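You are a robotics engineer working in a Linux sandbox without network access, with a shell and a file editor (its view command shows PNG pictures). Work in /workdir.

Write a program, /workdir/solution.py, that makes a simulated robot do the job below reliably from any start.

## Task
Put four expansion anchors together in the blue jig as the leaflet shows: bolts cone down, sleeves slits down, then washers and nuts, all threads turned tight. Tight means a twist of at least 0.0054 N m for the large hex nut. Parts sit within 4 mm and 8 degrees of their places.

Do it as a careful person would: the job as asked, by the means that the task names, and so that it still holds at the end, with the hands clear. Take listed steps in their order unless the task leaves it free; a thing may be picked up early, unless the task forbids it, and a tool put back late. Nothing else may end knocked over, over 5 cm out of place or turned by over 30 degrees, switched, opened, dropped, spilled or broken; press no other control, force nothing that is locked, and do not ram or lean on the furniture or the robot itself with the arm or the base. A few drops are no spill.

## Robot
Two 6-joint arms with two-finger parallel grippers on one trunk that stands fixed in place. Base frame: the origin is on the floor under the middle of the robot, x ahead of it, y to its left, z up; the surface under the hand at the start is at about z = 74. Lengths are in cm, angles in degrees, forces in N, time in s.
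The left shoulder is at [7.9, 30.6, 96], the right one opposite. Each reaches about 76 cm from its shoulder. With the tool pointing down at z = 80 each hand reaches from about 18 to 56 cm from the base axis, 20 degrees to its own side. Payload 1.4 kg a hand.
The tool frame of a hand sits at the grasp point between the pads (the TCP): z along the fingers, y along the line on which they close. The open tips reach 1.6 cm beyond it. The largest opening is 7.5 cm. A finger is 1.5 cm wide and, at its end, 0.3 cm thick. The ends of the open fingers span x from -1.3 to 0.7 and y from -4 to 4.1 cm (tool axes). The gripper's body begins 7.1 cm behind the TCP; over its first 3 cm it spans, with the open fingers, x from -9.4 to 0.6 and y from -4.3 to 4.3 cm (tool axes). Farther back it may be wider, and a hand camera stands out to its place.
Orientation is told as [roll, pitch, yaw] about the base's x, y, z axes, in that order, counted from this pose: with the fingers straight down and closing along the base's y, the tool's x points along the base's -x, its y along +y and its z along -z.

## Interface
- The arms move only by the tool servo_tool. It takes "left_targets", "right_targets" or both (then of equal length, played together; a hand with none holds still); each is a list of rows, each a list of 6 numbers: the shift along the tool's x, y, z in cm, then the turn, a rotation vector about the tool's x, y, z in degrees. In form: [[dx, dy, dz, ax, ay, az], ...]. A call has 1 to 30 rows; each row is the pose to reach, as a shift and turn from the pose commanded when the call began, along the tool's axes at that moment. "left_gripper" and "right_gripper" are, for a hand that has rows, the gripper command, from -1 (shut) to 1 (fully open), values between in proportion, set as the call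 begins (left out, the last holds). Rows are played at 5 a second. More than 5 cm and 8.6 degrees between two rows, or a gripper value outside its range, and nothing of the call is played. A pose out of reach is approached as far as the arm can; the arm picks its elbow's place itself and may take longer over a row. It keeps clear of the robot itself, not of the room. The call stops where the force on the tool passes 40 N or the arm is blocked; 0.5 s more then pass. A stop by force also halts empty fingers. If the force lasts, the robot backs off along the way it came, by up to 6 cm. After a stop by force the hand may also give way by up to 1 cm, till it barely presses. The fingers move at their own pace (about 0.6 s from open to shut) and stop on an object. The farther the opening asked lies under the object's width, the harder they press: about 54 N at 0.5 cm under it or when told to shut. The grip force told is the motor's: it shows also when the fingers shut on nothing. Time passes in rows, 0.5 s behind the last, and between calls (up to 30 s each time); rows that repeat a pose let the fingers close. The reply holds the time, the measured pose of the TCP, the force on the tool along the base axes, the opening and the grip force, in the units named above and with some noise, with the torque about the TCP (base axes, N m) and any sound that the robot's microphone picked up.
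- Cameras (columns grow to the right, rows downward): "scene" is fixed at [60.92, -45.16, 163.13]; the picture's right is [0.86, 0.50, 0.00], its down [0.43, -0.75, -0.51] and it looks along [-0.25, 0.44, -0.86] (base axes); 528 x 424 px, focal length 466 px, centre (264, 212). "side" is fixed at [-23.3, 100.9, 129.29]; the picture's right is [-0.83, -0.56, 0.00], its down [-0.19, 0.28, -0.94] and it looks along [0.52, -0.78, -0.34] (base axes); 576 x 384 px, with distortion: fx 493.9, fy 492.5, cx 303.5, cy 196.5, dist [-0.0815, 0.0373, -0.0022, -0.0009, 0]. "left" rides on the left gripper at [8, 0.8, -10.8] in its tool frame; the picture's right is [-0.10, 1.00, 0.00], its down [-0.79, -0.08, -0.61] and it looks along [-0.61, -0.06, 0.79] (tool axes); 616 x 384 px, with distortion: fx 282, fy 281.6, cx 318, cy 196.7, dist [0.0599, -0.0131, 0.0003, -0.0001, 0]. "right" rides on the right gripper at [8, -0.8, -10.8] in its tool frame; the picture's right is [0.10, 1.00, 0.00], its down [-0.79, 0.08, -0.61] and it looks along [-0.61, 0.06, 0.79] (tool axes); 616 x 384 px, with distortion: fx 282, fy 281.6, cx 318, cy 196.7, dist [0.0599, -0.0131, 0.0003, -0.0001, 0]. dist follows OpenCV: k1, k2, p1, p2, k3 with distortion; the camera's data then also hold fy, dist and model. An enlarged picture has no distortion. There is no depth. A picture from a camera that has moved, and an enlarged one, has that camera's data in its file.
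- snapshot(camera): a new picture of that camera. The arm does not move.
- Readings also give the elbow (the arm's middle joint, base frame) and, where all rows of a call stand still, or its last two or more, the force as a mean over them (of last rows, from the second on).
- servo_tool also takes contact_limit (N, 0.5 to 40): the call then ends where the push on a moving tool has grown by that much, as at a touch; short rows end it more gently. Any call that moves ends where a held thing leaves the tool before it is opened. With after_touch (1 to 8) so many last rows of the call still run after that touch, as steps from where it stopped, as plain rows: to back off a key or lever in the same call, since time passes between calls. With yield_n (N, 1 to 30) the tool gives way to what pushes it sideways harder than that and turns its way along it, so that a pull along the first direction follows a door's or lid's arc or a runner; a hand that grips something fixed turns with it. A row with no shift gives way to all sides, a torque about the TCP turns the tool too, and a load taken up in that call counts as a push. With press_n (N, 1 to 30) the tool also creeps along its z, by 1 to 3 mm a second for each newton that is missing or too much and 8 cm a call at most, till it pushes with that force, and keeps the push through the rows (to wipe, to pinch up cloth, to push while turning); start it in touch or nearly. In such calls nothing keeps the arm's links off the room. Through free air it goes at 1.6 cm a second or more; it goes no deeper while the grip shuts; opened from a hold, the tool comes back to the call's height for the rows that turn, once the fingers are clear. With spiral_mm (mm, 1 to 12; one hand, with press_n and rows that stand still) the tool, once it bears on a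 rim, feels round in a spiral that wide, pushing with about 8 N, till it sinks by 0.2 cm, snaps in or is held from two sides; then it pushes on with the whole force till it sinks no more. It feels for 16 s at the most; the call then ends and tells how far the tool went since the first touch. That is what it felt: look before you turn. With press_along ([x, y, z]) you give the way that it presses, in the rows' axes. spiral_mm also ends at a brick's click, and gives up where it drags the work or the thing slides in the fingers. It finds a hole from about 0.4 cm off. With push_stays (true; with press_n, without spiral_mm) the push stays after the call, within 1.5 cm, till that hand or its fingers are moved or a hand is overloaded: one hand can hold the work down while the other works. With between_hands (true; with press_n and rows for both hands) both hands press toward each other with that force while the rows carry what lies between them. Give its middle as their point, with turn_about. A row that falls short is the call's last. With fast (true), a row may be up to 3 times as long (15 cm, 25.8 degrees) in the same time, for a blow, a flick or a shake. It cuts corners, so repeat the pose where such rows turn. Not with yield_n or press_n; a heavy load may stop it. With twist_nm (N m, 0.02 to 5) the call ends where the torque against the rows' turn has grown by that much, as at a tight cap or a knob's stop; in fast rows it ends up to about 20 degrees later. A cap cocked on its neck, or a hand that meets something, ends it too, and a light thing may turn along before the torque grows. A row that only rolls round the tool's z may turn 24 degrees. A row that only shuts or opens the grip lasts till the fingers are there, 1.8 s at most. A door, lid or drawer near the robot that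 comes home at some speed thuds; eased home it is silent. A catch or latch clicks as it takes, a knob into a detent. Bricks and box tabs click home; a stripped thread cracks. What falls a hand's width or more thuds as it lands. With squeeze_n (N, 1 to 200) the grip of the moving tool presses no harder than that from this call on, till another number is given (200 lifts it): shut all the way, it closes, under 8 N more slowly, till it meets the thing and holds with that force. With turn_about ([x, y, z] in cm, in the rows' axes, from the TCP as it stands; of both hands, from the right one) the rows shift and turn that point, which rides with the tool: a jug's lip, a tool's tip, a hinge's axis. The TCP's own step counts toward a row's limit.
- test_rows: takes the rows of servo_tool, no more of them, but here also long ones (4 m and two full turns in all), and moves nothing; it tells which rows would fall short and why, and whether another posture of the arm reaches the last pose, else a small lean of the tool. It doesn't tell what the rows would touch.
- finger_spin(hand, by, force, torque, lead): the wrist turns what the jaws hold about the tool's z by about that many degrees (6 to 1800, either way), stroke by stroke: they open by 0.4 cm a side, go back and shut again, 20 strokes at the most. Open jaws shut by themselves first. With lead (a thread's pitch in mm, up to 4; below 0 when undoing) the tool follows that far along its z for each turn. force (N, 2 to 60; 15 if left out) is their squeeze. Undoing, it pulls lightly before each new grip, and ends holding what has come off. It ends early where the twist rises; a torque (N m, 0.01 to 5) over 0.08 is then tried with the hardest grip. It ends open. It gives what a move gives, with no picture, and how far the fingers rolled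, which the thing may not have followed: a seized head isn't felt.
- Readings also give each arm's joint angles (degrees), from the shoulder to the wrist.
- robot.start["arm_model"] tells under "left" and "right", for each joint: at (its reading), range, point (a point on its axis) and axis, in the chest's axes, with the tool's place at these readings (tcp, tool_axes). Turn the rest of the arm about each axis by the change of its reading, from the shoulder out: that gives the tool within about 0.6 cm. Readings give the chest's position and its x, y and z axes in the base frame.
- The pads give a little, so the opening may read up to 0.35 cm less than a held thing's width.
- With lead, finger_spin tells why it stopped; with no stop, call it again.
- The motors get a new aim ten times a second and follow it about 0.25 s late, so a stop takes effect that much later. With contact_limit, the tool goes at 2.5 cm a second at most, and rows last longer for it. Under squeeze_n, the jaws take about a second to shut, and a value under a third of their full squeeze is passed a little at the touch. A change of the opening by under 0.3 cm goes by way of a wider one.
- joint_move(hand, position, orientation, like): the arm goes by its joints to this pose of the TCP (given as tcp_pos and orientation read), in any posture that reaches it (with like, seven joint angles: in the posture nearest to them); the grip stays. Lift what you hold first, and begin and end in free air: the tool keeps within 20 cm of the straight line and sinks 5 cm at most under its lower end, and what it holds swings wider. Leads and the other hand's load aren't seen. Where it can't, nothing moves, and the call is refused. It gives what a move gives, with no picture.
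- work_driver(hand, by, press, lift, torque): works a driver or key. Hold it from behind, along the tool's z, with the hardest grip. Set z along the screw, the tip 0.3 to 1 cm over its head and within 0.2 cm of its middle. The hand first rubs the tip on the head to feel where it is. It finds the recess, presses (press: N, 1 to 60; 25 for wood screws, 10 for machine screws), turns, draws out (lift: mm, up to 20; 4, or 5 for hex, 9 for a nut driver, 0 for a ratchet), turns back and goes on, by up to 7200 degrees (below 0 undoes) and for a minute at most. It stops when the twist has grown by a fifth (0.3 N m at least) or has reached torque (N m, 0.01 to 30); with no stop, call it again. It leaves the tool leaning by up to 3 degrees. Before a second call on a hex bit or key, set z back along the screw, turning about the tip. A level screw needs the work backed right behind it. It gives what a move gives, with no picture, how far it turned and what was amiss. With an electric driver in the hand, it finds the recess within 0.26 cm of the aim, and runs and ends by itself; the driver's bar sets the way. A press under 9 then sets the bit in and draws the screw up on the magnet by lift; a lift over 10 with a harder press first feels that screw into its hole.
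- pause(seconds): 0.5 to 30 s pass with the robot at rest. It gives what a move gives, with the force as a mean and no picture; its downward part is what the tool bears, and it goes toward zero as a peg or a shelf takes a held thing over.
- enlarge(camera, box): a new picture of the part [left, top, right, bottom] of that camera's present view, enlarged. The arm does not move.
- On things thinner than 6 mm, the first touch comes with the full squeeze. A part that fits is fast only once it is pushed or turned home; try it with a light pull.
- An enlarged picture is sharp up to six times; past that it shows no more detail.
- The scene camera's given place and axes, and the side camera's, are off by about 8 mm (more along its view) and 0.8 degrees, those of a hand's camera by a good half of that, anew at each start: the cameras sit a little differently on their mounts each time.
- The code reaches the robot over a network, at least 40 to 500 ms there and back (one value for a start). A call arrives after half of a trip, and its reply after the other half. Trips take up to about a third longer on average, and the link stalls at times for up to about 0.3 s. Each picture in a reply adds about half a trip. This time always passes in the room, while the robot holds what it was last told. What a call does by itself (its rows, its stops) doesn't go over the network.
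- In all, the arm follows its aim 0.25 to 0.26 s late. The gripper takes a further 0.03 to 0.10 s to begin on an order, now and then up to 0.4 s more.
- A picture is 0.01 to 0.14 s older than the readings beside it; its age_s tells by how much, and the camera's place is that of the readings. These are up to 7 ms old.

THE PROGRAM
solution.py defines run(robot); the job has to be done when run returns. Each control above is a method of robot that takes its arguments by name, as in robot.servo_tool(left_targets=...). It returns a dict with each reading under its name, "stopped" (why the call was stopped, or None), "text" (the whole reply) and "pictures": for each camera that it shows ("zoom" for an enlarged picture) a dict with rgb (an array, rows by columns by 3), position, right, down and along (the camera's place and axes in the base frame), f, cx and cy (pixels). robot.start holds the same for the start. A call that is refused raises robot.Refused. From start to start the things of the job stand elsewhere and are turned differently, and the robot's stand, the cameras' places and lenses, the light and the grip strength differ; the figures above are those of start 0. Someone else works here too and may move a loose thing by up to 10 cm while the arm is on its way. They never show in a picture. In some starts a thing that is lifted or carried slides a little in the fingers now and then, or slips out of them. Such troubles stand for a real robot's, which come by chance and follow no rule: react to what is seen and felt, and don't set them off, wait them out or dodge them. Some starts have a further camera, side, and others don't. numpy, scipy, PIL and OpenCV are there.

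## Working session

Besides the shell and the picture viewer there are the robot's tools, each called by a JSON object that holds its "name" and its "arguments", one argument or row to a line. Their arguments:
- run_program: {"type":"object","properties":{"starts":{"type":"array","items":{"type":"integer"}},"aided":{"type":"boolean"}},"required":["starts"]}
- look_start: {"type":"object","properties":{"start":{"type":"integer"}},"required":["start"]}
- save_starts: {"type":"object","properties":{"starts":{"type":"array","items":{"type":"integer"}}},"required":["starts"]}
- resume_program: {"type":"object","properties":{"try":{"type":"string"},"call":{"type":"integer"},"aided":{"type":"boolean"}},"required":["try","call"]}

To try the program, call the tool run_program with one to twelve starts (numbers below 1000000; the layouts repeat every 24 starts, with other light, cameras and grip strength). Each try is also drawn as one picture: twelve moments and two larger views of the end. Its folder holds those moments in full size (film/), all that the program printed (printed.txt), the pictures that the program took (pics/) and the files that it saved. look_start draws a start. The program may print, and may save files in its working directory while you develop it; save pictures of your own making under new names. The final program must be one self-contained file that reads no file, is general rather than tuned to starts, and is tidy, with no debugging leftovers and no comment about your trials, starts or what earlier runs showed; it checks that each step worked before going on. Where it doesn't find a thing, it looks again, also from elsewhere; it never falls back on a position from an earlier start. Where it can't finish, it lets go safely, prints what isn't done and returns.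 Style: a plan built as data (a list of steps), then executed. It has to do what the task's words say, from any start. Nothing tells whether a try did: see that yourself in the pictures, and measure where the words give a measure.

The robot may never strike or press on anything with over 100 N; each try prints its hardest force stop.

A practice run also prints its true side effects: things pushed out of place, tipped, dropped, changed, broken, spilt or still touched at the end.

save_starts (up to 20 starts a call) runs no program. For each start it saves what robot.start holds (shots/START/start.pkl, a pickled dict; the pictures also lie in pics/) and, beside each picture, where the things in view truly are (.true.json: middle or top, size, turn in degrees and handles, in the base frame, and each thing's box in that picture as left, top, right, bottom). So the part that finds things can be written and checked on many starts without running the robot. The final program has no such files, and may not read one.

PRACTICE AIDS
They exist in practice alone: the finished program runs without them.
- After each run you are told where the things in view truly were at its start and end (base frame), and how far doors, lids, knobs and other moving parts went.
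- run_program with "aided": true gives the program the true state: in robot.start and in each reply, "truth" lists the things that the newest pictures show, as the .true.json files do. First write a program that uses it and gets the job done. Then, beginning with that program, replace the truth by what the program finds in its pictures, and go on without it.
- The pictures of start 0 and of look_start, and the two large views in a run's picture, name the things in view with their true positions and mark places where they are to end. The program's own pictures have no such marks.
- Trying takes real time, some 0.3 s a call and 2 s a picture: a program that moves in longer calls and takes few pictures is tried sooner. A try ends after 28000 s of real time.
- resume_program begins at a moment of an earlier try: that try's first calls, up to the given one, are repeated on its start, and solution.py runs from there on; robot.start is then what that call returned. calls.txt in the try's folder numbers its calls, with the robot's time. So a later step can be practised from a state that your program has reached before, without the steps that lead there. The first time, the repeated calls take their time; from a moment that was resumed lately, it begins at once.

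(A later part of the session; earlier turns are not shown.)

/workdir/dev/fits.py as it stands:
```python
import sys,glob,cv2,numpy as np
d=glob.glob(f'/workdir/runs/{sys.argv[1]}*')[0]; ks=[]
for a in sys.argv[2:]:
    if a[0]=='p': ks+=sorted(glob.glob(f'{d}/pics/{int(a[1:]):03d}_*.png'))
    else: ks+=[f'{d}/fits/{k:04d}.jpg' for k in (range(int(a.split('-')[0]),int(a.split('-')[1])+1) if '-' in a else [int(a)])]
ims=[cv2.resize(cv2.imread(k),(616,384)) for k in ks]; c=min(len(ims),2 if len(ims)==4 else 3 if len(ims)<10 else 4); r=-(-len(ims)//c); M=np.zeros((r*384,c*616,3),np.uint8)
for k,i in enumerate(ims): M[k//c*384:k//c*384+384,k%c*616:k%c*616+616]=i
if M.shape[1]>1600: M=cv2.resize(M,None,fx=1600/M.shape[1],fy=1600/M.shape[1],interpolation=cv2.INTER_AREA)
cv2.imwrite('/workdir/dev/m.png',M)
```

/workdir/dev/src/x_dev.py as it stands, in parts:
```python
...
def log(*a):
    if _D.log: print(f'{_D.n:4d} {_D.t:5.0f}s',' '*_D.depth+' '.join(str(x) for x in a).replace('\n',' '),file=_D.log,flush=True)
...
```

{"name": "run_program", "arguments": {
  "starts": [0,1,2],
  "aided": true
}}

```text
start 0: the program ran to its end; ended at 365 s after 166 calls; force stops 1, the hardest at 40 N; side effects: none; picture: runs/019_start0/film.png
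truly, at the start (base frame, cm): blue anchor jig middle [38.5, 7.4, 75.7], turned 14.0 degrees; large cone bolt middle [40.1, 31.3, 76.0], turned 4.0 degrees; long slit sleeve middle [51.8, -16.1, 77.7], turned -90.0 degrees; large washer middle [45.8, -16.1, 75.4], turned -90.0 degrees; large cone bolt middle [44.6, 31.6, 76.0], turned -176.0 degrees; long slit sleeve middle [51.8, -20.7, 77.7], turned -70.0 degrees; large washer middle [45.8, -20.7, 75.4], turned -90.0 degrees; large cone bolt middle [48.9, 31.9, 76.0], turned 4.0 degrees; long slit sleeve middle [51.8, -25.3, 77.7], turned -50.0 degrees; large washer middle [45.8, -25.3, 75.4], turned -90.0 degrees; large cone bolt middle [53.3, 32.2, 76.0], turned 4.0 degrees; long slit sleeve middle [51.8, -29.9, 77.7], turned -30.0 degrees; large washer middle [45.8, -29.9, 75.4], turned -90.0 degrees; large hex nut middle [43.3, -36.4, 74.5], turned -78.0 degrees; large hex nut middle [35.8, -8.5, 74.5], turned 117.0 degrees; large hex nut middle [34.5, -28.7, 74.5], turned -110.0 degrees
truly, at the end (base frame, cm): blue anchor jig middle [29.0, -2.5, 75.7], turned -90.0 degrees; large cone bolt middle [23.5, 20.2, 74.7], turned -1.0 degrees; long slit sleeve middle [51.8, -16.1, 77.7], turned -90.0 degrees; large washer middle [45.8, -16.1, 75.4], turned -90.0 degrees; large cone bolt middle [26.6, 31.8, 74.7], turned 148.0 degrees; long slit sleeve middle [51.8, -20.7, 77.7], turned -70.0 degrees; large washer middle [45.8, -20.7, 75.4], turned -90.0 degrees; large cone bolt middle [43.9, 12.6, 74.7], turned -102.0 degrees; long slit sleeve middle [51.8, -25.3, 77.7], turned -50.0 degrees; large washer middle [45.8, -25.3, 75.4], turned -90.0 degrees; large cone bolt middle [53.3, 32.2, 76.0], turned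 4.0 degrees; long slit sleeve middle [51.8, -29.9, 77.7], turned -30.0 degrees; large washer middle [45.8, -29.9, 75.4], turned -90.0 degrees; large hex nut middle [43.3, -36.4, 74.5], turned -78.0 degrees; large hex nut middle [35.8, -8.5, 74.5], turned 117.0 degrees; large hex nut middle [34.5, -28.7, 74.5], turned -110.0 degrees
fetch jig: the nut is no longer where it was
fit bolt 0: the jig was not seen where it had been
fit bolt 0: the jig was not seen where it had been
fit bolt 0: the bolt did not come to its place
Not done: fit bolt 0, fit bolt 1, fit bolt 2, fit bolt 3, fit sleeve 0, fit sleeve 1, fit sleeve 2, fit sleeve 3, fit washer 0, fit washer 1, fit washer 2, fit washer 3, fit nut 0, tighten 0, fit nut 1, tighten 1, fit nut 2, tighten 2, fit nut 3, tighten 3, return jig, inspect
calls 166 sim 365 real 587 cpu 64

start 1: the program ran to its end; ended at 700 s after 441 calls; force stops 0; side effects: none; picture: runs/019_start1/film.png
truly, at the start (base frame, cm): blue anchor jig middle [36.3, 37.2, 75.7], turned 177.0 degrees; large cone bolt middle [39.8, 54.5, 76.0], turned 3.0 degrees; long slit sleeve middle [51.0, 4.4, 77.7], turned -88.0 degrees; large washer middle [45.0, 4.2, 75.4], turned -88.0 degrees; large cone bolt middle [44.3, 54.8, 76.0], turned -176.0 degrees; long slit sleeve middle [51.2, -0.2, 77.7], turned -68.0 degrees; large washer middle [45.2, -0.4, 75.4], turned -88.0 degrees; large cone bolt middle [48.6, 55.0, 76.0], turned 3.0 degrees; long slit sleeve middle [51.3, -4.8, 77.7], turned -48.0 degrees; large washer middle [45.3, -5.0, 75.4], turned -88.0 degrees; large cone bolt middle [52.9, 55.3, 76.0], turned 3.0 degrees; long slit sleeve middle [51.4, -9.4, 77.7], turned -28.0 degrees; large washer middle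 [45.4, -9.6, 75.4], turned -88.0 degrees; large hex nut middle [38.3, 26.6, 74.5], turned -14.0 degrees; large hex nut middle [36.0, 15.3, 74.5], turned 28.0 degrees; large hex nut middle [37.8, -18.8, 74.5], turned 173.0 degrees
truly, at the end (base frame, cm): blue anchor jig middle [29.6, -2.1, 75.7], turned 92.0 degrees; large cone bolt middle [29.9, -11.9, 79.3], turned -125.0 degrees; long slit sleeve middle [51.0, 4.4, 77.7], turned -88.0 degrees; large washer middle [45.0, 4.2, 75.4], turned -88.0 degrees; large cone bolt middle [43.8, 54.7, 76.0], turned -177.0 degrees; long slit sleeve middle [51.2, -0.2, 77.7], turned -68.0 degrees; large washer middle [45.2, -0.4, 75.4], turned -88.0 degrees; large cone bolt middle [29.7, -5.4, 79.3], turned -125.0 degrees; long slit sleeve middle [51.3, -4.8, 77.7], turned -48.0 degrees; large washer middle [45.3, -5.0, 75.4], turned -88.0 degrees; large cone bolt middle [29.5, 1.1, 79.3], turned -124.0 degrees; long slit sleeve middle [51.4, -9.4, 77.7], turned -28.0 degrees; large washer middle [45.4, -9.6, 75.4], turned -88.0 degrees; large hex nut middle [42.2, 13.1, 74.5], turned -25.0 degrees; large hex nut middle [36.0, 15.3, 74.5], turned 28.0 degrees; large hex nut middle [37.8, -18.8, 74.5], turned 173.0 degrees
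fit bolt 1: the bolt is no longer where it was
fit bolt 3: the bolt is no longer where it was
fit bolt 3: the bolt is no longer where it was
fit bolt 3: the bolt is no longer where it was
Not done: fit bolt 3, fit sleeve 0, fit sleeve 1, fit sleeve 2, fit sleeve 3, fit washer 0, fit washer 1, fit washer 2, fit washer 3, fit nut 0, tighten 0, fit nut 1, tighten 1, fit nut 2, tighten 2, fit nut 3, tighten 3, return jig, inspect
calls 441 sim 700 real 1247 cpu 198

start 2: the program ran to its end; ended at 408 s after 192 calls; force stops 0; side effects: none; picture: runs/019_start2/film.png
truly, at the start (base frame, cm): blue anchor jig middle [42.1, 12.0, 75.7], turned 94.0 degrees; large cone bolt middle [34.8, 43.5, 76.0], turned -1.0 degrees; long slit sleeve middle [46.8, -6.1, 77.7], turned -90.0 degrees; large washer middle [40.8, -6.1, 75.4], turned -90.0 degrees; large cone bolt middle [39.3, 43.4, 76.0], turned 179.0 degrees; long slit sleeve middle [46.8, -10.7, 77.7], turned -70.0 degrees; large washer middle [40.8, -10.7, 75.4], turned -90.0 degrees; large cone bolt middle [43.6, 43.3, 76.0], turned -1.0 degrees; long slit sleeve middle [46.8, -15.3, 77.7], turned -50.0 degrees; large washer middle [40.8, -15.3, 75.4], turned -90.0 degrees; large cone bolt middle [48.0, 43.2, 76.0], turned -1.0 degrees; long slit sleeve middle [46.8, -19.9, 77.7], turned -30.0 degrees; large washer middle [40.8, -19.9, 75.4], turned -90.0 degrees; large hex nut middle [30.7, 2.1, 74.5], turned -22.0 degrees; large hex nut middle [52.1, -14.9, 74.5], turned 168.0 degrees; large hex nut middle [29.5, -8.1, 74.5], turned -94.0 degrees
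truly, at the end (base frame, cm): blue anchor jig middle [26.6, -1.7, 76.1], turned 91.0 degrees; large cone bolt middle [34.6, 43.5, 76.0], turned -1.0 degrees; long slit sleeve middle [46.8, -6.1, 77.7], turned -95.0 degrees; large washer middle [40.8, -6.1, 75.4], turned -90.0 degrees; large cone bolt middle [39.1, 43.4, 76.0], turned -1.0 degrees; long slit sleeve middle [46.8, -10.7, 77.7], turned -70.0 degrees; large washer middle [40.8, -10.7, 75.4], turned -90.0 degrees; large cone bolt middle [41.3, 25.1, 74.7], turned -94.0 degrees; long slit sleeve middle [46.8, -15.3, 77.7], turned -50.0 degrees; large washer middle [40.8, -15.3, 75.4], turned -90.0 degrees; large cone bolt middle [38.1, 5.9, 74.7], turned -106.0 degrees; long slit sleeve middle [46.8, -19.9, 77.7], turned -30.0 degrees; large washer middle [40.8, -19.9, 75.4], turned -90.0 degrees; large hex nut middle [27.3, -14.7, 74.5], turned -30.0 degrees; large hex nut middle [52.1, -14.9, 74.5], turned 168.0 degrees; large hex nut middle [50.6, 2.4, 74.5], turned -32.0 degrees
fetch jig: the nut is no longer where it was
fit bolt 0: the jig was not seen where it had been
fit bolt 0: the jig was not seen where it had been
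fit bolt 0: the bolt did not come to its place
Not done: fit bolt 0, fit bolt 1, fit bolt 2, fit bolt 3, fit sleeve 0, fit sleeve 1, fit sleeve 2, fit sleeve 3, fit washer 0, fit washer 1, fit washer 2, fit washer 3, fit nut 0, tighten 0, fit nut 1, tighten 1, fit nut 2, tighten 2, fit nut 3, tighten 3, return jig, inspect
calls 192 sim 408 real 678 cpu 90
```

```bash
cd /workdir && cat > dev/lg.sh <<'E'
#!/bin/bash
# lg.sh RUN from-call to-call [width]
awk -v a=$2 -v b=$3 '$1>=a && $1<=b' /workdir/runs/$1/log.txt | sed -E 's/ +/ /g; s/\[ /[/g; s/ \]/]/g' | cut -c1-${4:-150}
E
bash dev/lg.sh 019_start0 42 166 | grep -v "\. settle"
```

```text
 42 105s fit#29 refit<see 0.93 n115 at [45.58 -23.19 74.13] yaw -3 tilt 1.6 s0.50
 42 105s calibrate -> (([45.7 -22.53 74.]h-179l-0), [0.75 1.28 2.67 0.33 1.43])
 42 105s circle right jig@[38.38 8.35 77.4] 2
 42 105s fly right [31.05 -0.33 90.6]h50l30 0.40
 44 111s fit#30 refit<see 0.87 n270 at [38.11 7.92 77.48] yaw -165 tilt 0.7 s0.52
 44 111s fly right [39.34 -2.97 90.6]h95l30 0.40
 46 115s fit#31 refit<see 0.88 n267 at [38.12 8.03 77.48] yaw -165 tilt 0.7 s0.57
 46 115s calibrate -> (([45.78 -22.22 74.]h-180l-0, [38.38 8.35 77.4]h15l-0), [0.94 1.46 2.41 0.73 1.84 0.66 1.35])
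 46 115s hunt nut 4
 46 115s fly right [41.8 -1.54 87.9]h38l8 0.40
 48 121s scan 0.14[56.75 -19.] 0.13[56.75 -14.75]
 49 121s fit#32 examine<spot 0.23 n118 at [56.61 -19.08 74.] yaw 36 tilt 0.0 s0.19
 50 121s fit#33 examine<spot 0.24 n138 at [56.56 -14.82 74.] yaw 39 tilt 0.0 s0.17
 50 121s fly right [27.74 -0.7 88.33]h53l-0 0.40
 52 126s scan 0.67[28. -5.5] 0.59[35.75 -7.75] 0.29[17.75 1.5] 0.27[15.25 0.5]
 53 126s fit#34 examine<spot 0.93 n132 at [27.9 -5.48 73.97] yaw 31 tilt 0.1 s0.64
 54 126s fit#35 examine<spot 0.89 n132 at [35.66 -7.67 73.94] yaw -3 tilt 0.1 s0.62
 55 126s fit#36 examine<spot 0.15 n138 at [17.94 1.42 73.99] yaw 30 tilt 0.0 s0.13
 56 126s fit#37 examine<spot 0.20 n138 at [15.33 0.38 74.] yaw 22 tilt 0.1 s0.13
 56 126s fly right [53.27 -2.86 86.23]h30l24 0.40
 58 134s scan
 58 134s fly right [42.91 -24.32 88.33]h9l-0 0.40
 60 138s scan 0.55[43.25 -35.5] 0.18[55. -31.75] 0.13[70.25 -39.75]
 61 138s fit#38 examine<spot 0.91 n138 at [43.28 -35.59 73.91] yaw 43 tilt 0.1 s0.53
 62 138s fit#39 examine<spot 0.26 n132 at [54.52 -31.4 74.4] yaw -11 tilt 0.0 s0.22
 63 138s fit#40 examine<spot 0.06 n138 at [71.21 -40.73 74.] yaw 6 tilt 0.0 s0.08
 63 138s fly right [26.95 -24.53 88.33]h15l-0 0.40
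 65 144s scan 0.56[34.25 -27.75] 0.37[17.75 -14.] 0.37[17.75 -11.] 0.31[17.75 -8.25]
 66 144s fit#41 examine<spot 0.93 n138 at [34.25 -27.86 73.93] yaw 10 tilt 0.2 s0.59
 66 144s ===== step 1 ('fetch_jig',) real 239 cpu 33
 66 144s slide function
 66 144s pick nut@[27.9 -5.48 74.47]
 66 144s choose -> grasp(right [27.62 -5.65 75.77]h31l-0 gap 3.7 cost 0.3)
 66 144s fly right [27.62 -5.65 80.57]h31l-0 3.70
 68 151s fit#42 examine<find_part 0.00 n132 at [28.61 -4.84 73.97] yaw 37 tilt 0.0 s0.04
 68 151s PRINT fetch jig: the nut is no longer where it was
 69 153s grip 4.7 -> 4.75 at [27.56 -5.56 80.65] lag [0. 0. 0.]
 69 153s slide function
 69 153s fly right [28. -39. 98.]h-20l-0
 70 159s fly left [37.72 8.17 85.8]h15l-0 7.50
 72 163s fit#43 refit<see 0.95 n179 at [38.43 8.24 77.38] yaw -165 tilt 0.2 s0.52
 73 166s . line<slide 5 to [37.77 8.07 79.78] off [0.04 -0.05 0.2] 0.3deg F [0.6 -1.1 0.1] g7.47 
 74 168s . line<slide 5 to [37.77 8.07 76.78] off [-0.03 -0.13 0.22] 0.3deg F [0.1 0.2 0.6] g7.47 
 76 170s grip 0.0 -> 5.00 at [37.8 7.99 76.82] lag [0.02 0.12 -0.18]
 77 172s . line<drag 6 to [37.8 7.99 81.32] off [-0.11 0.12 -4.19] 0.5deg F [-0.4 -1.7 -20.7] g5.00 
 78 176s . drag<slide 12 to [34.33 8.99 81.32] off [1.17 0.06 -4.15] 3.8deg F [3.8 0.1 -17.] g5.00 
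 79 179s . drag<slide 12 to [29.92 9.77 81.32] off [0.4 -0.19 -4.03] 2.2deg F [1.9 -1.2 -24.] g5.00 
 80 182s . drag<slide 12 to [28.35 7.51 81.32] off [-1.08 1.17 -3.89] 3.3deg F [-0.5 1.9 -25.] g5.00 
 81 186s . drag<slide 12 to [29.36 1.45 81.32] off [-1.14 2.56 -3.84] 5.9deg F [-0.8 5.1 -18.4] g5.00 
 82 189s . drag<slide 10 to [29.83 -4.09 81.32] off [-0.94 3.77 -3.88] 8.6deg F [-1.2 7.9 -15.2] g5.00 
 83 190s . drag<slide 2 to [29.88 -5.24 81.32] off [-0.84 3.82 -3.87] 8.6deg F [-1.3 5.8 -14.4] g5.00 
 84 191s . drag<slide 2 to [29.84 -5.31 81.32] off [-0.8 3.88 -3.87] 8.7deg F [-0.8 7.8 -14.] g5.00 
 85 192s . drag<slide 2 to [29.8 -5.31 81.32] off [-0.77 3.88 -3.86] 8.7deg F [-1. 8. -14.7] g5.00 
 86 195s . line<drag 10 to [29.06 -1.51 76.82] off [-0.01 0.3 0.21] 1.0deg F [1.5 -1.3 3.2] g5.00 
 87 197s grip 7.5 -> 7.51 at [29.13 -1.38 76.76] lag [0.02 0.12 -0.18]
 88 199s . line<slide 7 to [29.13 -1.38 85.76] off [-0.08 0.2 -0.53] 0.5deg F [0.7 0.5 -0.9] g7.51 
 89 199s fit#44 refit<see 0.96 n178 at [29.03 -1.75 77.44] yaw 91 tilt 0.1 s0.51
 89 199s circle left jig@[29.03 -1.75 77.4] 2
 89 199s fly left [27.13 0.87 94.52]h-54l-0 0.40
 91 203s fit#45 refit<see 0.85 n223 at [29.04 -1.61 77.45] yaw 91 tilt 0.6 s0.54
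 91 203s fly left [25.81 -2.09 94.52]h6l-0 0.40
 93 207s fit#46 refit<see 0.86 n294 at [29.05 -1.63 77.39] yaw 91 tilt 0.5 s0.70
 93 207s calibrate -> (([38.46 8.43 77.4]h15l-0, [46.49 32.81 74.]h-175l-0, [45.91 -22.44 74.]h-179l-0, [29.15 -1.59 77.4]h-89l-0), [1. 3.73 1.64 1.02
 93 207s circle right jig@[29.15 -1.59 77.4] 3
 93 207s fly left [28. 39. 98.]h20l-0
 94 216s fly right [27.1 -4.1 94.52]h51l-0 0.40
 96 220s fit#47 refit<see 0.81 n241 at [29.04 -1.58 77.16] yaw 90 tilt 0.9 s0.55
 96 220s fly right [30.3 -4.62 94.52]h111l-0 0.40
 98 224s fit#48 refit<see 0.77 n232 at [28.92 -1.54 77.37] yaw 91 tilt 0.1 s0.53
 98 224s fly right [25.95 -1.07 94.52]h-9l-0 0.40
 100 230s fit#49 refit<see 0.87 n294 at [29.12 -1.65 77.2] yaw 90 tilt 0.4 s0.60
 100 230s calibrate -> (([46.02 -21.96 74.]h-179l-0, [38.31 8.42 77.4]h15l-0, [29.15 -1.59 77.4]h-89l-0), [1.07 1.82 2.5 1.52 2.21 1.23 1.09 1.12 3.2 
 100 230s ===== step 2 ('fit', 'bolt', 0) real 372 cpu 48
 100 230s hunt bolt 1 (0, 50, -50)
 100 230s pick bolt@[39.91 32.27 76.] 0
 100 230s choose -> grasp(left [39.99 31.3 76.43]h95l40 gap 2.7 cost 0.9)
 100 230s fly right [28. -39. 98.]h-20l-0
 101 240s fly left [39.99 31.3 82.35]h95l40 2.70
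 103 245s fit#50 refit<see 0.93 n97 at [46.37 34.53 73.79] yaw 5 tilt 0.6 s0.44
 104 245s fit#51 examine<find_part 0.71 n121 at [39.6 37.04 76.14] yaw 95 tilt 90.5 s0.35
 104 245s fit#52 examine<find_part 0.37 n116 at [40.44 28.47 76.] yaw -84 tilt 90.0 s0.35
 104 245s choose -> grasp(left [39.99 32.04 76.53]h95l40 gap 2.7 cost 1.5)
 105 250s . line<pick 4 to [39.99 32.04 79.38] off [0.02 -0.12 0.28] 0.4deg F [-0.4 -0.6 1.4] g2.67 
 107 250s fit#53 examine<pick 0.77 n103 at [39.68 37.14 76.17] yaw 95 tilt 90.5 s0.37
 107 250s fit#54 examine<pick 0.46 n99 at [40.24 28.42 76.17] yaw -83 tilt 90.6 s0.37
 108 253s . line<pick 4 to [40.09 32.13 77.06] off [0.14 -0.1 0.] 0.5deg F [-0.4 -0.2 1.2] g2.67 
 110 255s . line<pick 2 to [40.09 32.13 76.56] off [-0.05 -0.01 -0.07] 0.4deg F [-0.6 -0.3 0.4] g2.67 
 111 257s grip 0.0 -> 1.04 at [40.06 32.16 76.47] lag [-0.15 0.2 -0.23]
 112 258s . line<pick 4 to [40.09 32.13 79.56] off [-0.34 0.07 -0.64] 0.5deg F [0. 0.9 -0.8] g1.04 
 112 258s put left 0
 112 258s fly left [29.61 -11.23 83.92]h45l-51 None
 114 264s fit#55 refit<see 1.00 n42 at [29.08 -1.78 77.41] yaw 91 tilt 0.1 s0.22
 114 264s find_again left jig@[29.15 -1.59 77.4]
 114 264s fly left [23.48 6.14 100.83]h-54l8 None
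 116 270s fit#56 refit<see 0.93 n214 at [29.02 -1.66 77.4] yaw 91 tilt 0.3 s0.42
 116 270s PRINT fit bolt 0: the jig was not seen where it had been
 116 270s put left 0
 116 270s fly left [29.42 -11.3 83.92]h45l-51 None
 118 276s fit#57 refit<see 1.00 n36 at [29.18 -1.71 77.4] yaw 91 tilt 0.0 s0.21
 118 276s find_again left jig@[29.02 -1.66 77.4]
 118 276s fly left [23.38 6.09 100.83]h-54l8 None
 120 282s fit#58 refit<see 0.93 n214 at [29.04 -1.68 77.4] yaw 91 tilt 0.3 s0.42
 120 282s PRINT fit bolt 0: the jig was not seen where it had been
 120 282s set_down left True
 120 282s fly left [24.47 21.02 78.54]h-87l39 None
 122 287s fit#59 feel<set_down 0.95 n44 at [24.53 16.29 78.1] yaw 158 tilt 89.7 s0.31
 122 287s felt shift [-0.08 -0. -0.1] turn [-0.04 -0.1 -0.04]
 123 289s . line<set_down 4 to [24.48 21.02 76.34] off [-0.08 0.22 -0.13] 0.5deg F [-0.6 -0.6 -0.8] g1.04 
 124 291s . line<set_down 4 to [24.48 21.02 75.14] off [-0.01 0.11 0.76] 1.8deg F [-2.7 7. 19.5] g1.04 
 124 291s release left
 125 292s [servo_tool] stopped in row 1 (left hand): the force on the tool passed its limit at 40 N (the readings are from after the stop); the comman
 125 292s grip 2.5 -> 1.70 at [24.22 20.99 76.14] lag [0. 0. 0.]
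 126 294s [servo_tool] stops so far: 1, the hardest at 40 N
 126 294s . line<release 6 to [24.22 20.99 80.58] off [-0.11 0.24 0.73] 2.2deg F [-0.3 -0.1 0.3] g1.70 
 127 294s fit#60 examine<set_down 0.40 n107 at [24.09 15.71 74.73] yaw 97 tilt 89.7 s0.37
 127 294s fit#61 examine<set_down 0.25 n95 at [23.3 25.02 74.77] yaw -87 tilt 90.0 s0.37
 127 294s hunt bolt 1 (0, 50, -50)
 127 294s pick bolt@[44.17 34.35 76.] 0
 127 294s choose -> grasp(left [44.25 33.39 76.43]h95l40 gap 2.7 cost 0.6)
 127 294s fly left [44.25 33.39 82.35]h95l40 2.70
 128 300s [servo_tool] stops so far: 1, the hardest at 40 N
 129 304s [servo_tool] stops so far: 1, the hardest at 40 N
 130 304s fit#62 refit<see 0.74 n88 at [46.96 33.74 73.96] yaw 5 tilt 0.4 s0.36
 131 304s fit#63 examine<find_part 0.64 n81 at [43.99 37.57 76.] yaw -86 tilt 89.9 s0.35
 131 304s fit#64 examine<find_part 0.56 n91 at [44.58 29.16 75.99] yaw 94 tilt 89.9 s0.35
 131 304s choose -> grasp(left [44.41 32.12 76.44]h94l40 gap 2.7 cost 0.4)
 132 308s [servo_tool] stops so far: 1, the hardest at 40 N
 132 308s . line<pick 4 to [44.41 32.12 79.25] off [-0.26 0.48 0.14] 2.1deg F [0.5 0.5 0.9] g2.66 
 133 308s [servo_tool] stops so far: 1, the hardest at 40 N
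 134 308s fit#65 examine<pick 0.75 n106 at [44.05 37.34 76.14] yaw 94 tilt 90.5 s0.37
 134 308s fit#66 examine<pick 0.52 n100 at [44.8 28.88 75.99] yaw 100 tilt 90.0 s0.37
 135 311s [servo_tool] stops so far: 1, the hardest at 40 N
 135 311s . line<pick 4 to [44.48 31.89 77.03] off [0.07 0.19 0.21] 1.9deg F [0.1 0.8 -0.2] g2.66 
 136 312s [servo_tool] stops so far: 1, the hardest at 40 N
 137 313s [servo_tool] stops so far: 1, the hardest at 40 N
 137 313s . line<pick 2 to [44.48 31.89 76.53] off [0.02 0.04 -0.04] 2.0deg F [0.1 0.4 0.4] g2.66 
 138 315s [servo_tool] stops so far: 1, the hardest at 40 N
 138 315s grip 0.0 -> 1.05 at [44.5 31.89 76.48] lag [0.24 -0.52 -0.26]
 139 316s [servo_tool] stops so far: 1, the hardest at 40 N
 139 316s . line<pick 4 to [44.48 31.89 79.53] off [-0.12 0.08 -0.61] 2.3deg F [1. 0.6 -0.4] g1.05 
 139 316s set_down left True
 139 316s fly left [27.13 31.64 78.53]h67l40 None
 140 320s [servo_tool] stops so far: 1, the hardest at 40 N
 141 320s fit#67 feel<set_down 0.91 n44 at [28.69 36.71 78.5] yaw -157 tilt 89.0 s0.23
 141 320s felt shift [-0.09 -0.04 -0.22] turn [0.34 -1.36 0.42]
 142 322s [servo_tool] stops so far: 1, the hardest at 40 N
 142 322s . line<set_down 4 to [27.12 31.73 76.33] off [-0.38 0.06 0.45] 2.6deg F [0.5 -0.2 -1.5] g1.05 
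 143 323s [servo_tool] stops so far: 1, the hardest at 40 N
 143 323s . line<set_down 4 to [27.12 31.73 75.13] off [-0.47 0.1 0.84] 2.5deg F [-3.1 -1.7 8.4] g1.05 
 143 323s release left
 144 325s [servo_tool] stops so far: 1, the hardest at 40 N
 144 325s grip 2.5 -> 2.49 at [26.23 32.03 76.] lag [0. 0. 0.]
 145 327s [servo_tool] stops so far: 1, the hardest at 40 N
 145 327s . line<release 6 to [26.23 32.03 80.58] off [-0.28 0.18 0.49] 1.9deg F [-0.5 -1. 0.] g2.50 
 146 327s fit#68 examine<set_down 0.59 n121 at [28.65 37.43 74.78] yaw -112 tilt 89.9 s0.41
 146 327s fit#69 examine<set_down 0.49 n119 at [25.77 29.74 74.75] yaw -110 tilt 90.3 s0.41
 146 327s hunt bolt 1 (0, 50, -50)
 146 327s pick bolt@[49.15 33.92 76.] 0
 146 327s choose -> grasp(left [49.23 32.96 76.43]h95l40 gap 2.7 cost 0.6)
 146 327s fly left [49.23 32.96 82.35]h95l40 2.70
 147 332s [servo_tool] stops so far: 1, the hardest at 40 N
 148 332s fit#70 refit<see 1.00 n89 at [46.37 32.97 74.31] yaw 5 tilt 0.2 s0.39
 149 332s fit#71 examine<find_part 0.73 n86 at [48.13 37.92 76.01] yaw -85 tilt 89.9 s0.35
 149 332s fit#72 examine<find_part 0.40 n100 at [48.65 29.36 76.01] yaw 93 tilt 89.8 s0.35
 149 332s choose -> grasp(left [48.57 32.47 76.45]h95l40 gap 2.7 cost 0.4)
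 150 336s [servo_tool] stops so far: 1, the hardest at 40 N
 150 336s . line<pick 4 to [48.57 32.47 79.27] off [-0.19 0.65 0.18] 2.1deg F [0. 0.6 -0.7] g2.70 
 151 337s [servo_tool] stops so far: 1, the hardest at 40 N
 152 338s [servo_tool] stops so far: 1, the hardest at 40 N
 153 338s fit#73 examine<pick 0.80 n106 at [48.22 37.62 76.09] yaw 94 tilt 90.4 s0.37
 153 338s fit#74 examine<pick 0.57 n99 at [48.73 29.04 76.01] yaw 92 tilt 90.0 s0.37
 154 340s [servo_tool] stops so far: 1, the hardest at 40 N
 154 340s . line<pick 4 to [48.65 32.17 76.99] off [-0.06 0.04 0.09] 2.0deg F [-1.1 0.5 0.3] g2.70 
 155 341s [servo_tool] stops so far: 1, the hardest at 40 N
 156 342s [servo_tool] stops so far: 1, the hardest at 40 N
 156 342s . line<pick 2 to [48.65 32.17 76.49] off [0.06 -0.06 0.14] 1.9deg F [0.5 0.4 -0.2] g2.70 
 157 344s [servo_tool] stops so far: 1, the hardest at 40 N
 157 344s grip 0.0 -> 1.04 at [48.74 32.07 76.58] lag [0.38 -0.71 -0.1]
 158 346s [servo_tool] stops so far: 1, the hardest at 40 N
 158 346s . line<pick 4 to [48.65 32.17 79.49] off [-0.03 -0.1 -0.73] 2.7deg F [1.2 0.2 -1.3] g1.04 
 158 346s PRINT fit bolt 0: the bolt did not come to its place
 158 346s ===== step 99 ('withdraw',) real 557 cpu 62
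 158 346s set_down left True
 158 346s fly left [43.05 13.42 78.53]h-24l40 None
 159 352s [servo_tool] stops so far: 1, the hardest at 40 N
 160 352s fit#75 feel<set_down 0.83 n48 at [47.75 12.14 77.96] yaw -135 tilt 89.3 s0.23
 160 352s felt shift [-0.11 -0.02 -0.24] turn [0.14 -1.11 0.17]
 161 354s [servo_tool] stops so far: 1, the hardest at 40 N
 161 354s . line<set_down 4 to [43.13 13.41 76.33] off [-0.31 0.55 0.24] 2.5deg F [-0.4 -0.4 -0.4] g1.04 
 162 356s [servo_tool] stops so far: 1, the hardest at 40 N
 162 356s . line<set_down 4 to [43.13 13.41 75.13] off [0.1 0.43 0.85] 2.2deg F [0. 0.1 1.2] g1.04 
 162 356s release left
 163 358s [servo_tool] stops so far: 1, the hardest at 40 N
 163 358s grip 2.5 -> 2.54 at [43.18 13.62 75.98] lag [0. 0. 0.]
 164 360s [servo_tool] stops so far: 1, the hardest at 40 N
 164 360s . line<release 6 to [43.18 13.62 80.49] off [0.1 0.51 0.37] 1.9deg F [-0.4 0.3 0.3] g2.52 
 165 360s fit#76 examine<set_down 0.65 n119 at [48.62 11.58 74.78] yaw -24 tilt 90.0 s0.40
 165 360s fit#77 examine<set_down 0.54 n117 at [39.94 15.28 74.75] yaw -23 tilt 89.9 s0.40
 165 360s fly left [28. 39. 98.]h20l-0
 166 365s [servo_tool] stops so far: 1, the hardest at 40 N
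 166 365s PRINT Not done: fit bolt 0, fit bolt 1, fit bolt 2, fit bolt 3, fit sleeve 0, fit sleeve 1, fit sleeve 2, fit sleeve 3, fit washer 0, fit wa
 166 365s PRINT calls 166 sim 365 real 587 cpu 64
```

```bash
cd /workdir && grep -m1 "stopped in row" runs/019_start0/log.txt | cut -c1-500; bash dev/lg.sh 019_start1 0 441 130 | grep -v -E "\. (settle|line<pick|drag)|examine<spot 0\.[0-3]|scan|fly" | awk '$1>85 && $1<215'; python3 dev/fits.py 019_start0 55 57 59 60 63 68 76 62 50
```

```text
 125   292s   [servo_tool] stopped in row 1 (left hand): the force on the tool passed its limit at 40 N (the readings are from after the stop); the commanded pose is now the measured one stops so far: 1, the hardest at 40 N stopped in row 1 (left hand): the force on the tool passed its limit at 40 N (the readings are from after the stop); the commanded pose is now the measured one
 86 182s fit#46 examine<pick 0.86 n132 at [37.09 26.46 74.01] yaw -14 tilt 0.1 s0.46
 90 187s grip 0.0 -> 2.07 at [36.73 26.59 75.72] lag [-0.14 0.11 -0.22]
 91 188s set_down left False ((35.40, 36.97, 1.00, -0.06), (34.81, 36.55, 0.99, -0.17), (34.23, 36.12, 0.96, -0.27), (33.64, 35.69
 93 191s fit#47 feel<set_down 0.90 n107 at [41.05 12.97 77.17] yaw -26 tilt 0.3 s0.38
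 93 191s felt shift [-0.07 0.01 -0.09] turn [0.06 0.59 -0.07]
 94 193s . line<set_down 4 to [40.65 13.16 76.47] off [0.09 -0.08 0.11] 0.3deg F [-0.4 -0.1 1.8] g2.07 
 95 194s . line<set_down 5 to [40.65 13.16 75.27] off [0.09 -0.03 0.31] 0.5deg F [-0.9 0.2 0.7] g2.07 
 95 194s release left
 96 196s grip 3.5 -> 3.46 at [40.72 13.11 75.58] lag [0. 0. 0.]
 97 198s . line<release 5 to [40.72 13.11 79.03] off [-0.06 0.08 -0.29] 0.3deg F [-0.2 -0.3 -1.] g3.46 
 98 198s fit#48 examine<set_down 0.81 n132 at [41.04 12.98 73.99] yaw -25 tilt 0.1 s0.40
 100 202s fit#49 refit<see 0.94 n178 at [35.36 36.98 77.36] yaw -3 tilt 0.4 s0.53
 101 204s . line<slide 5 to [34.68 37.02 79.76] off [0.16 -0.08 0.17] 0.1deg F [-0.3 -0.5 -0.1] g7.48 
 102 206s . line<slide 5 to [34.68 37.02 76.76] off [0.18 -0.03 0.18] 0.4deg F [0. -0.5 0.1] g7.48 
 104 209s grip 0.0 -> 4.97 at [34.51 36.99 76.68] lag [-0.16 0.02 -0.15]
 105 211s . line<drag 6 to [34.51 36.99 81.18] off [-0.17 -0.09 -4.11] 0.5deg F [1.7 2.1 -28.] g4.97 
 114 232s . line<drag 10 to [28.48 -1.82 76.68] off [-0.05 0.28 -0.04] 0.8deg F [2.5 -2.3 0.3] g4.97 
 115 233s grip 7.5 -> 7.50 at [28.44 -1.66 76.6] lag [-0.16 0.02 -0.15]
 116 235s . line<slide 7 to [28.44 -1.66 85.6] off [-0.19 0.16 -0.52] 0.6deg F [0.7 -0.1 -0.9] g7.50 
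 117 235s fit#50 refit<see 0.96 n179 at [28.42 -2.23 77.24] yaw -89 tilt 0.5 s0.52
 117 235s circle left jig@[28.42 -2.23 77.4] 2
 119 238s fit#51 refit<see 0.91 n240 at [28.57 -2.15 77.28] yaw 91 tilt 0.4 s0.55
 121 243s fit#52 refit<see 0.90 n294 at [28.62 -2.17 77.21] yaw 91 tilt 0.5 s0.66
 121 243s calibrate -> (([35.29 36.89 77.4]h177l-0, [43.8 -3.25 74.]h-179l-0, [45.75 54.48 74.]h-177l-0, [28.43 -2.16 77.4]h-89l-0
 121 243s circle right jig@[28.43 -2.16 77.4] 3
 124 256s fit#53 refit<see 0.85 n258 at [27.82 -2.07 76.91] yaw 91 tilt 0.5 s0.57
 126 260s fit#54 refit<see 0.76 n233 at [27.72 -2.01 77.11] yaw 92 tilt 0.2 s0.51
 128 265s fit#55 refit<see 0.90 n294 at [27.75 -2.19 76.97] yaw 91 tilt 0.1 s0.62
 128 265s calibrate -> (([43.89 -3.29 74.]h-179l-0, [35.74 36.76 77.4]h176l-0, [28.43 -2.16 77.4]h-89l-0), [2.59 2.98 1.77 1.88 1.
 128 265s ===== step 2 ('fit', 'bolt', 0) real 430 cpu 56
 128 265s hunt bolt 1 (0, 50, -50)
 128 265s pick bolt@[39.16 54.14 76.] 0
 128 265s choose -> grasp(left [39.21 53.17 76.43]h93l40 gap 2.7 cost 0.4)
 131 278s fit#56 refit<see 0.81 n97 at [45.12 56.01 73.76] yaw 3 tilt 0.3 s0.38
 132 278s fit#57 examine<find_part 0.70 n114 at [38.46 58.76 76.13] yaw 93 tilt 90.6 s0.38
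 132 278s fit#58 examine<find_part 0.38 n110 at [39.11 50.16 76.01] yaw 100 tilt 89.9 s0.38
 132 278s choose -> grasp(left [38.72 53.75 76.51]h93l40 gap 2.7 cost 0.8)
 135 281s fit#59 examine<pick 0.73 n97 at [38.44 58.83 76.13] yaw 93 tilt 90.7 s0.35
 135 281s fit#60 examine<pick 0.30 n93 at [38.73 49.91 76.12] yaw -85 tilt 90.6 s0.35
 138 286s grip 0.0 -> 1.05 at [38.7 53.68 76.48] lag [-0.15 -0.05 -0.25]
 139 288s put left 0
 142 297s fit#61 refit<see 0.98 n55 at [28.23 -2.23 77.36] yaw 91 tilt 0.0 s0.25
 143 297s fit#62 feel<aim 0.95 n41 at [28.82 -11.72 78.59] yaw -135 tilt 0.7 s0.38
 143 297s felt shift [-0.1 -0. -0.05] turn [0. 0.19 0.]
 143 297s aim -> ([28.65 -11.89 82.53]h45l-50, [28.23 -2.23 77.36]h-89l-0)
 144 298s . line<put 3 to [28.65 -11.89 82.93] off [0.15 0.19 -0.19] 0.7deg F [-0.3 0.6 0.4] g1.05 
 149 304s . line<lower 6 to [28.65 -11.89 81.08] off [-0.01 -0.11 0.22] 0.9deg F [0.3 0. -0.1] g1.05 
 149 304s lower -> 1.23
 150 305s . line<lower 4 to [28.65 -11.89 79.93] off [-0.02 -0.09 0.34] 0.9deg F [-0.9 0.6 -0.4] g1.05 
 150 305s lower -> 2.26
 150 305s slide_on -> True
 150 305s release left
 151 307s grip 2.5 -> 2.53 at [28.66 -12.02 80.26] lag [-0.02 -0.24 0.51]
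 152 309s . line<release 8 to [28.66 -12.02 88.21] off [0.03 -0.22 0.13] 0.4deg F [0.6 0.5 0.3] g2.53 
 153 309s fit#63 bolt_end<seated 0.97 n30 at [28.45 -12.16 74.75] yaw 91 tilt 0.0 s0.39
 153 309s seated -> True
 153 309s ===== step 3 ('fit', 'bolt', 1) real 499 cpu 60
 153 309s hunt bolt 1 (0, 50, -50)
 153 309s pick bolt@[42.93 55.89 76.] 1
 153 309s choose -> grasp(left [42.98 54.92 76.43]h93l40 gap 2.7 cost 0.4)
 156 319s fit#64 refit<see 0.62 n96 at [44.82 55.85 73.83] yaw 3 tilt 0.2 s0.33
 157 319s fit#65 examine<find_part 0.52 n107 at [42.81 59.47 75.94] yaw -87 tilt 89.6 s0.36
 157 319s fit#66 examine<find_part 0.32 n103 at [43.03 50.54 75.98] yaw 88 tilt 90.0 s0.36
 157 319s PRINT fit bolt 1: the bolt is no longer where it was
 158 321s grip 3.7 -> 3.74 at [42.88 54.8 82.16] lag [0. 0. 0.]
 158 321s hunt bolt 1 (0, 50, -50)
 158 321s pick bolt@[47.02 55.98 76.] 1
 158 321s choose -> grasp(left [47.07 55.01 76.43]h93l40 gap 2.7 cost 0.1)
 160 324s fit#67 refit<see 0.84 n90 at [45.36 54.3 74.26] yaw 3 tilt 0.2 s0.36
 161 324s fit#68 examine<find_part 0.77 n84 at [47.32 58.88 76.08] yaw 93 tilt 90.2 s0.36
 161 324s fit#69 examine<find_part 0.47 n101 at [47.82 50.74 76.] yaw -85 tilt 90.0 s0.36
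 161 324s choose -> grasp(left [47.59 53.41 76.49]h93l40 gap 2.7 cost 0.1)
 165 328s fit#70 examine<pick 0.80 n95 at [47.3 59.1 76.06] yaw 93 tilt 90.5 s0.33
 165 328s fit#71 examine<pick 0.43 n93 at [47.5 49.72 76.08] yaw -87 tilt 90.2 s0.33
 168 333s grip 0.0 -> 1.02 at [47.61 53.6 76.26] lag [-0.17 0.07 -0.31]
 169 334s put left 1
 171 341s fit#72 refit<see 0.96 n82 at [28.15 -2.21 77.41] yaw 91 tilt 0.1 s0.31
 172 341s fit#73 feel<aim 1.00 n37 at [28.55 -5.26 78.52] yaw -135 tilt 1.1 s0.36
 172 341s felt shift [-0.19 0. -0.02] turn [-0.03 -0.15 -0.03]
 172 341s aim -> ([28.37 -5.36 83.08]h45l-50, [28.15 -2.21 77.41]h-89l0)
 173 343s . line<put 3 to [28.37 -5.36 83.48] off [0.08 0.11 -0.16] 1.1deg F [0.3 -0.3 -0.6] g1.02 
 178 348s . line<lower 6 to [28.37 -5.36 81.63] off [-0.03 -0.19 0.32] 1.1deg F [0.5 0.7 -0.2] g1.02 
 178 348s lower -> 1.13
 179 350s . line<lower 4 to [28.37 -5.36 80.48] off [-0.07 -0.15 0.26] 1.2deg F [-0.8 -1. -1.] g1.02 
 179 350s lower -> 2.34
 179 350s slide_on -> True
 179 350s release left
 180 351s grip 2.5 -> 2.55 at [28.35 -5.6 80.89] lag [-0.09 -0.29 0.55]
 181 353s . line<release 8 to [28.35 -5.6 88.19] off [-0.06 -0.2 0.16] 0.4deg F [-0.6 -0.5 0.3] g2.55 
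 182 353s fit#74 bolt_end<seated 1.00 n30 at [28.16 -5.58 74.81] yaw 91 tilt 0.1 s0.35
 182 353s seated -> True
 182 353s ===== step 4 ('fit', 'bolt', 2) real 575 cpu 65
 182 353s hunt bolt 1 (0, 50, -50)
 182 353s pick bolt@[51.95 54.6 76.] 2
 182 353s choose -> grasp(left [51.99 53.63 76.43]h93l40 gap 2.7 cost 0.4)
 185 362s fit#75 refit<see 0.86 n85 at [45.25 54.53 74.21] yaw 3 tilt 0.5 s0.38
 186 362s fit#76 examine<find_part 0.75 n114 at [51.57 59.32 76.03] yaw 93 tilt 90.2 s0.38
 186 362s fit#77 examine<find_part 0.38 n109 at [52.19 50.74 76.] yaw 98 tilt 89.9 s0.38
 186 362s choose -> grasp(left [51.86 53.86 76.45]h93l40 gap 2.7 cost 0.1)
 190 366s fit#78 examine<pick 0.73 n95 at [51.53 59.35 76.03] yaw 93 tilt 90.3 s0.32
 190 366s fit#79 examine<pick 0.44 n94 at [51.72 50.01 76.05] yaw -87 tilt 90.1 s0.32
 193 371s grip 0.0 -> 1.03 at [51.84 53.89 76.39] lag [-0.21 0.12 -0.36]
 194 372s put left 2
 196 378s fit#80 refit<see 0.96 n114 at [28.09 -2.34 77.46] yaw 91 tilt 0.2 s0.40
 197 378s fit#81 feel<aim 1.00 n41 at [28.28 1.28 78.44] yaw -135 tilt 1.2 s0.35
 197 378s felt shift [-0.11 0.01 0.16] turn [-0.09 -0.18 -0.11]
 197 378s aim -> ([28.33 1.26 83.09]h45l-50, [28.09 -2.34 77.46]h-89l0)
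 198 380s . line<put 3 to [28.33 1.26 83.49] off [-0.03 0.17 -0.3] 1.0deg F [-0.3 -0.5 -0.8] g1.03 
 203 385s . line<lower 6 to [28.33 1.26 81.64] off [0.01 -0.16 0.48] 1.1deg F [-0.2 -0.4 -0.8] g1.03 
 203 385s lower -> 0.97
 204 387s . line<lower 4 to [28.33 1.26 80.49] off [-0. -0.17 0.43] 1.1deg F [-0.4 0.1 -0.7] g1.03 
 204 387s lower -> 2.17
 204 387s slide_on -> True
 204 387s release left
 205 388s grip 2.5 -> 2.52 at [28.37 0.99 80.99] lag [-0.04 -0.3 0.69]
 206 391s . line<release 8 to [28.37 0.99 88.4] off [-0.09 -0.26 0.45] 0.4deg F [0.3 0.6 -0.4] g2.52 
 207 391s fit#82 bolt_end<seated 0.97 n30 at [28.11 0.94 74.85] yaw 91 tilt 0.2 s0.34
 207 391s seated -> True
 207 391s ===== step 5 ('fit', 'bolt', 3) real 634 cpu 69
 207 391s hunt bolt 1 (0, 50, -50)
```

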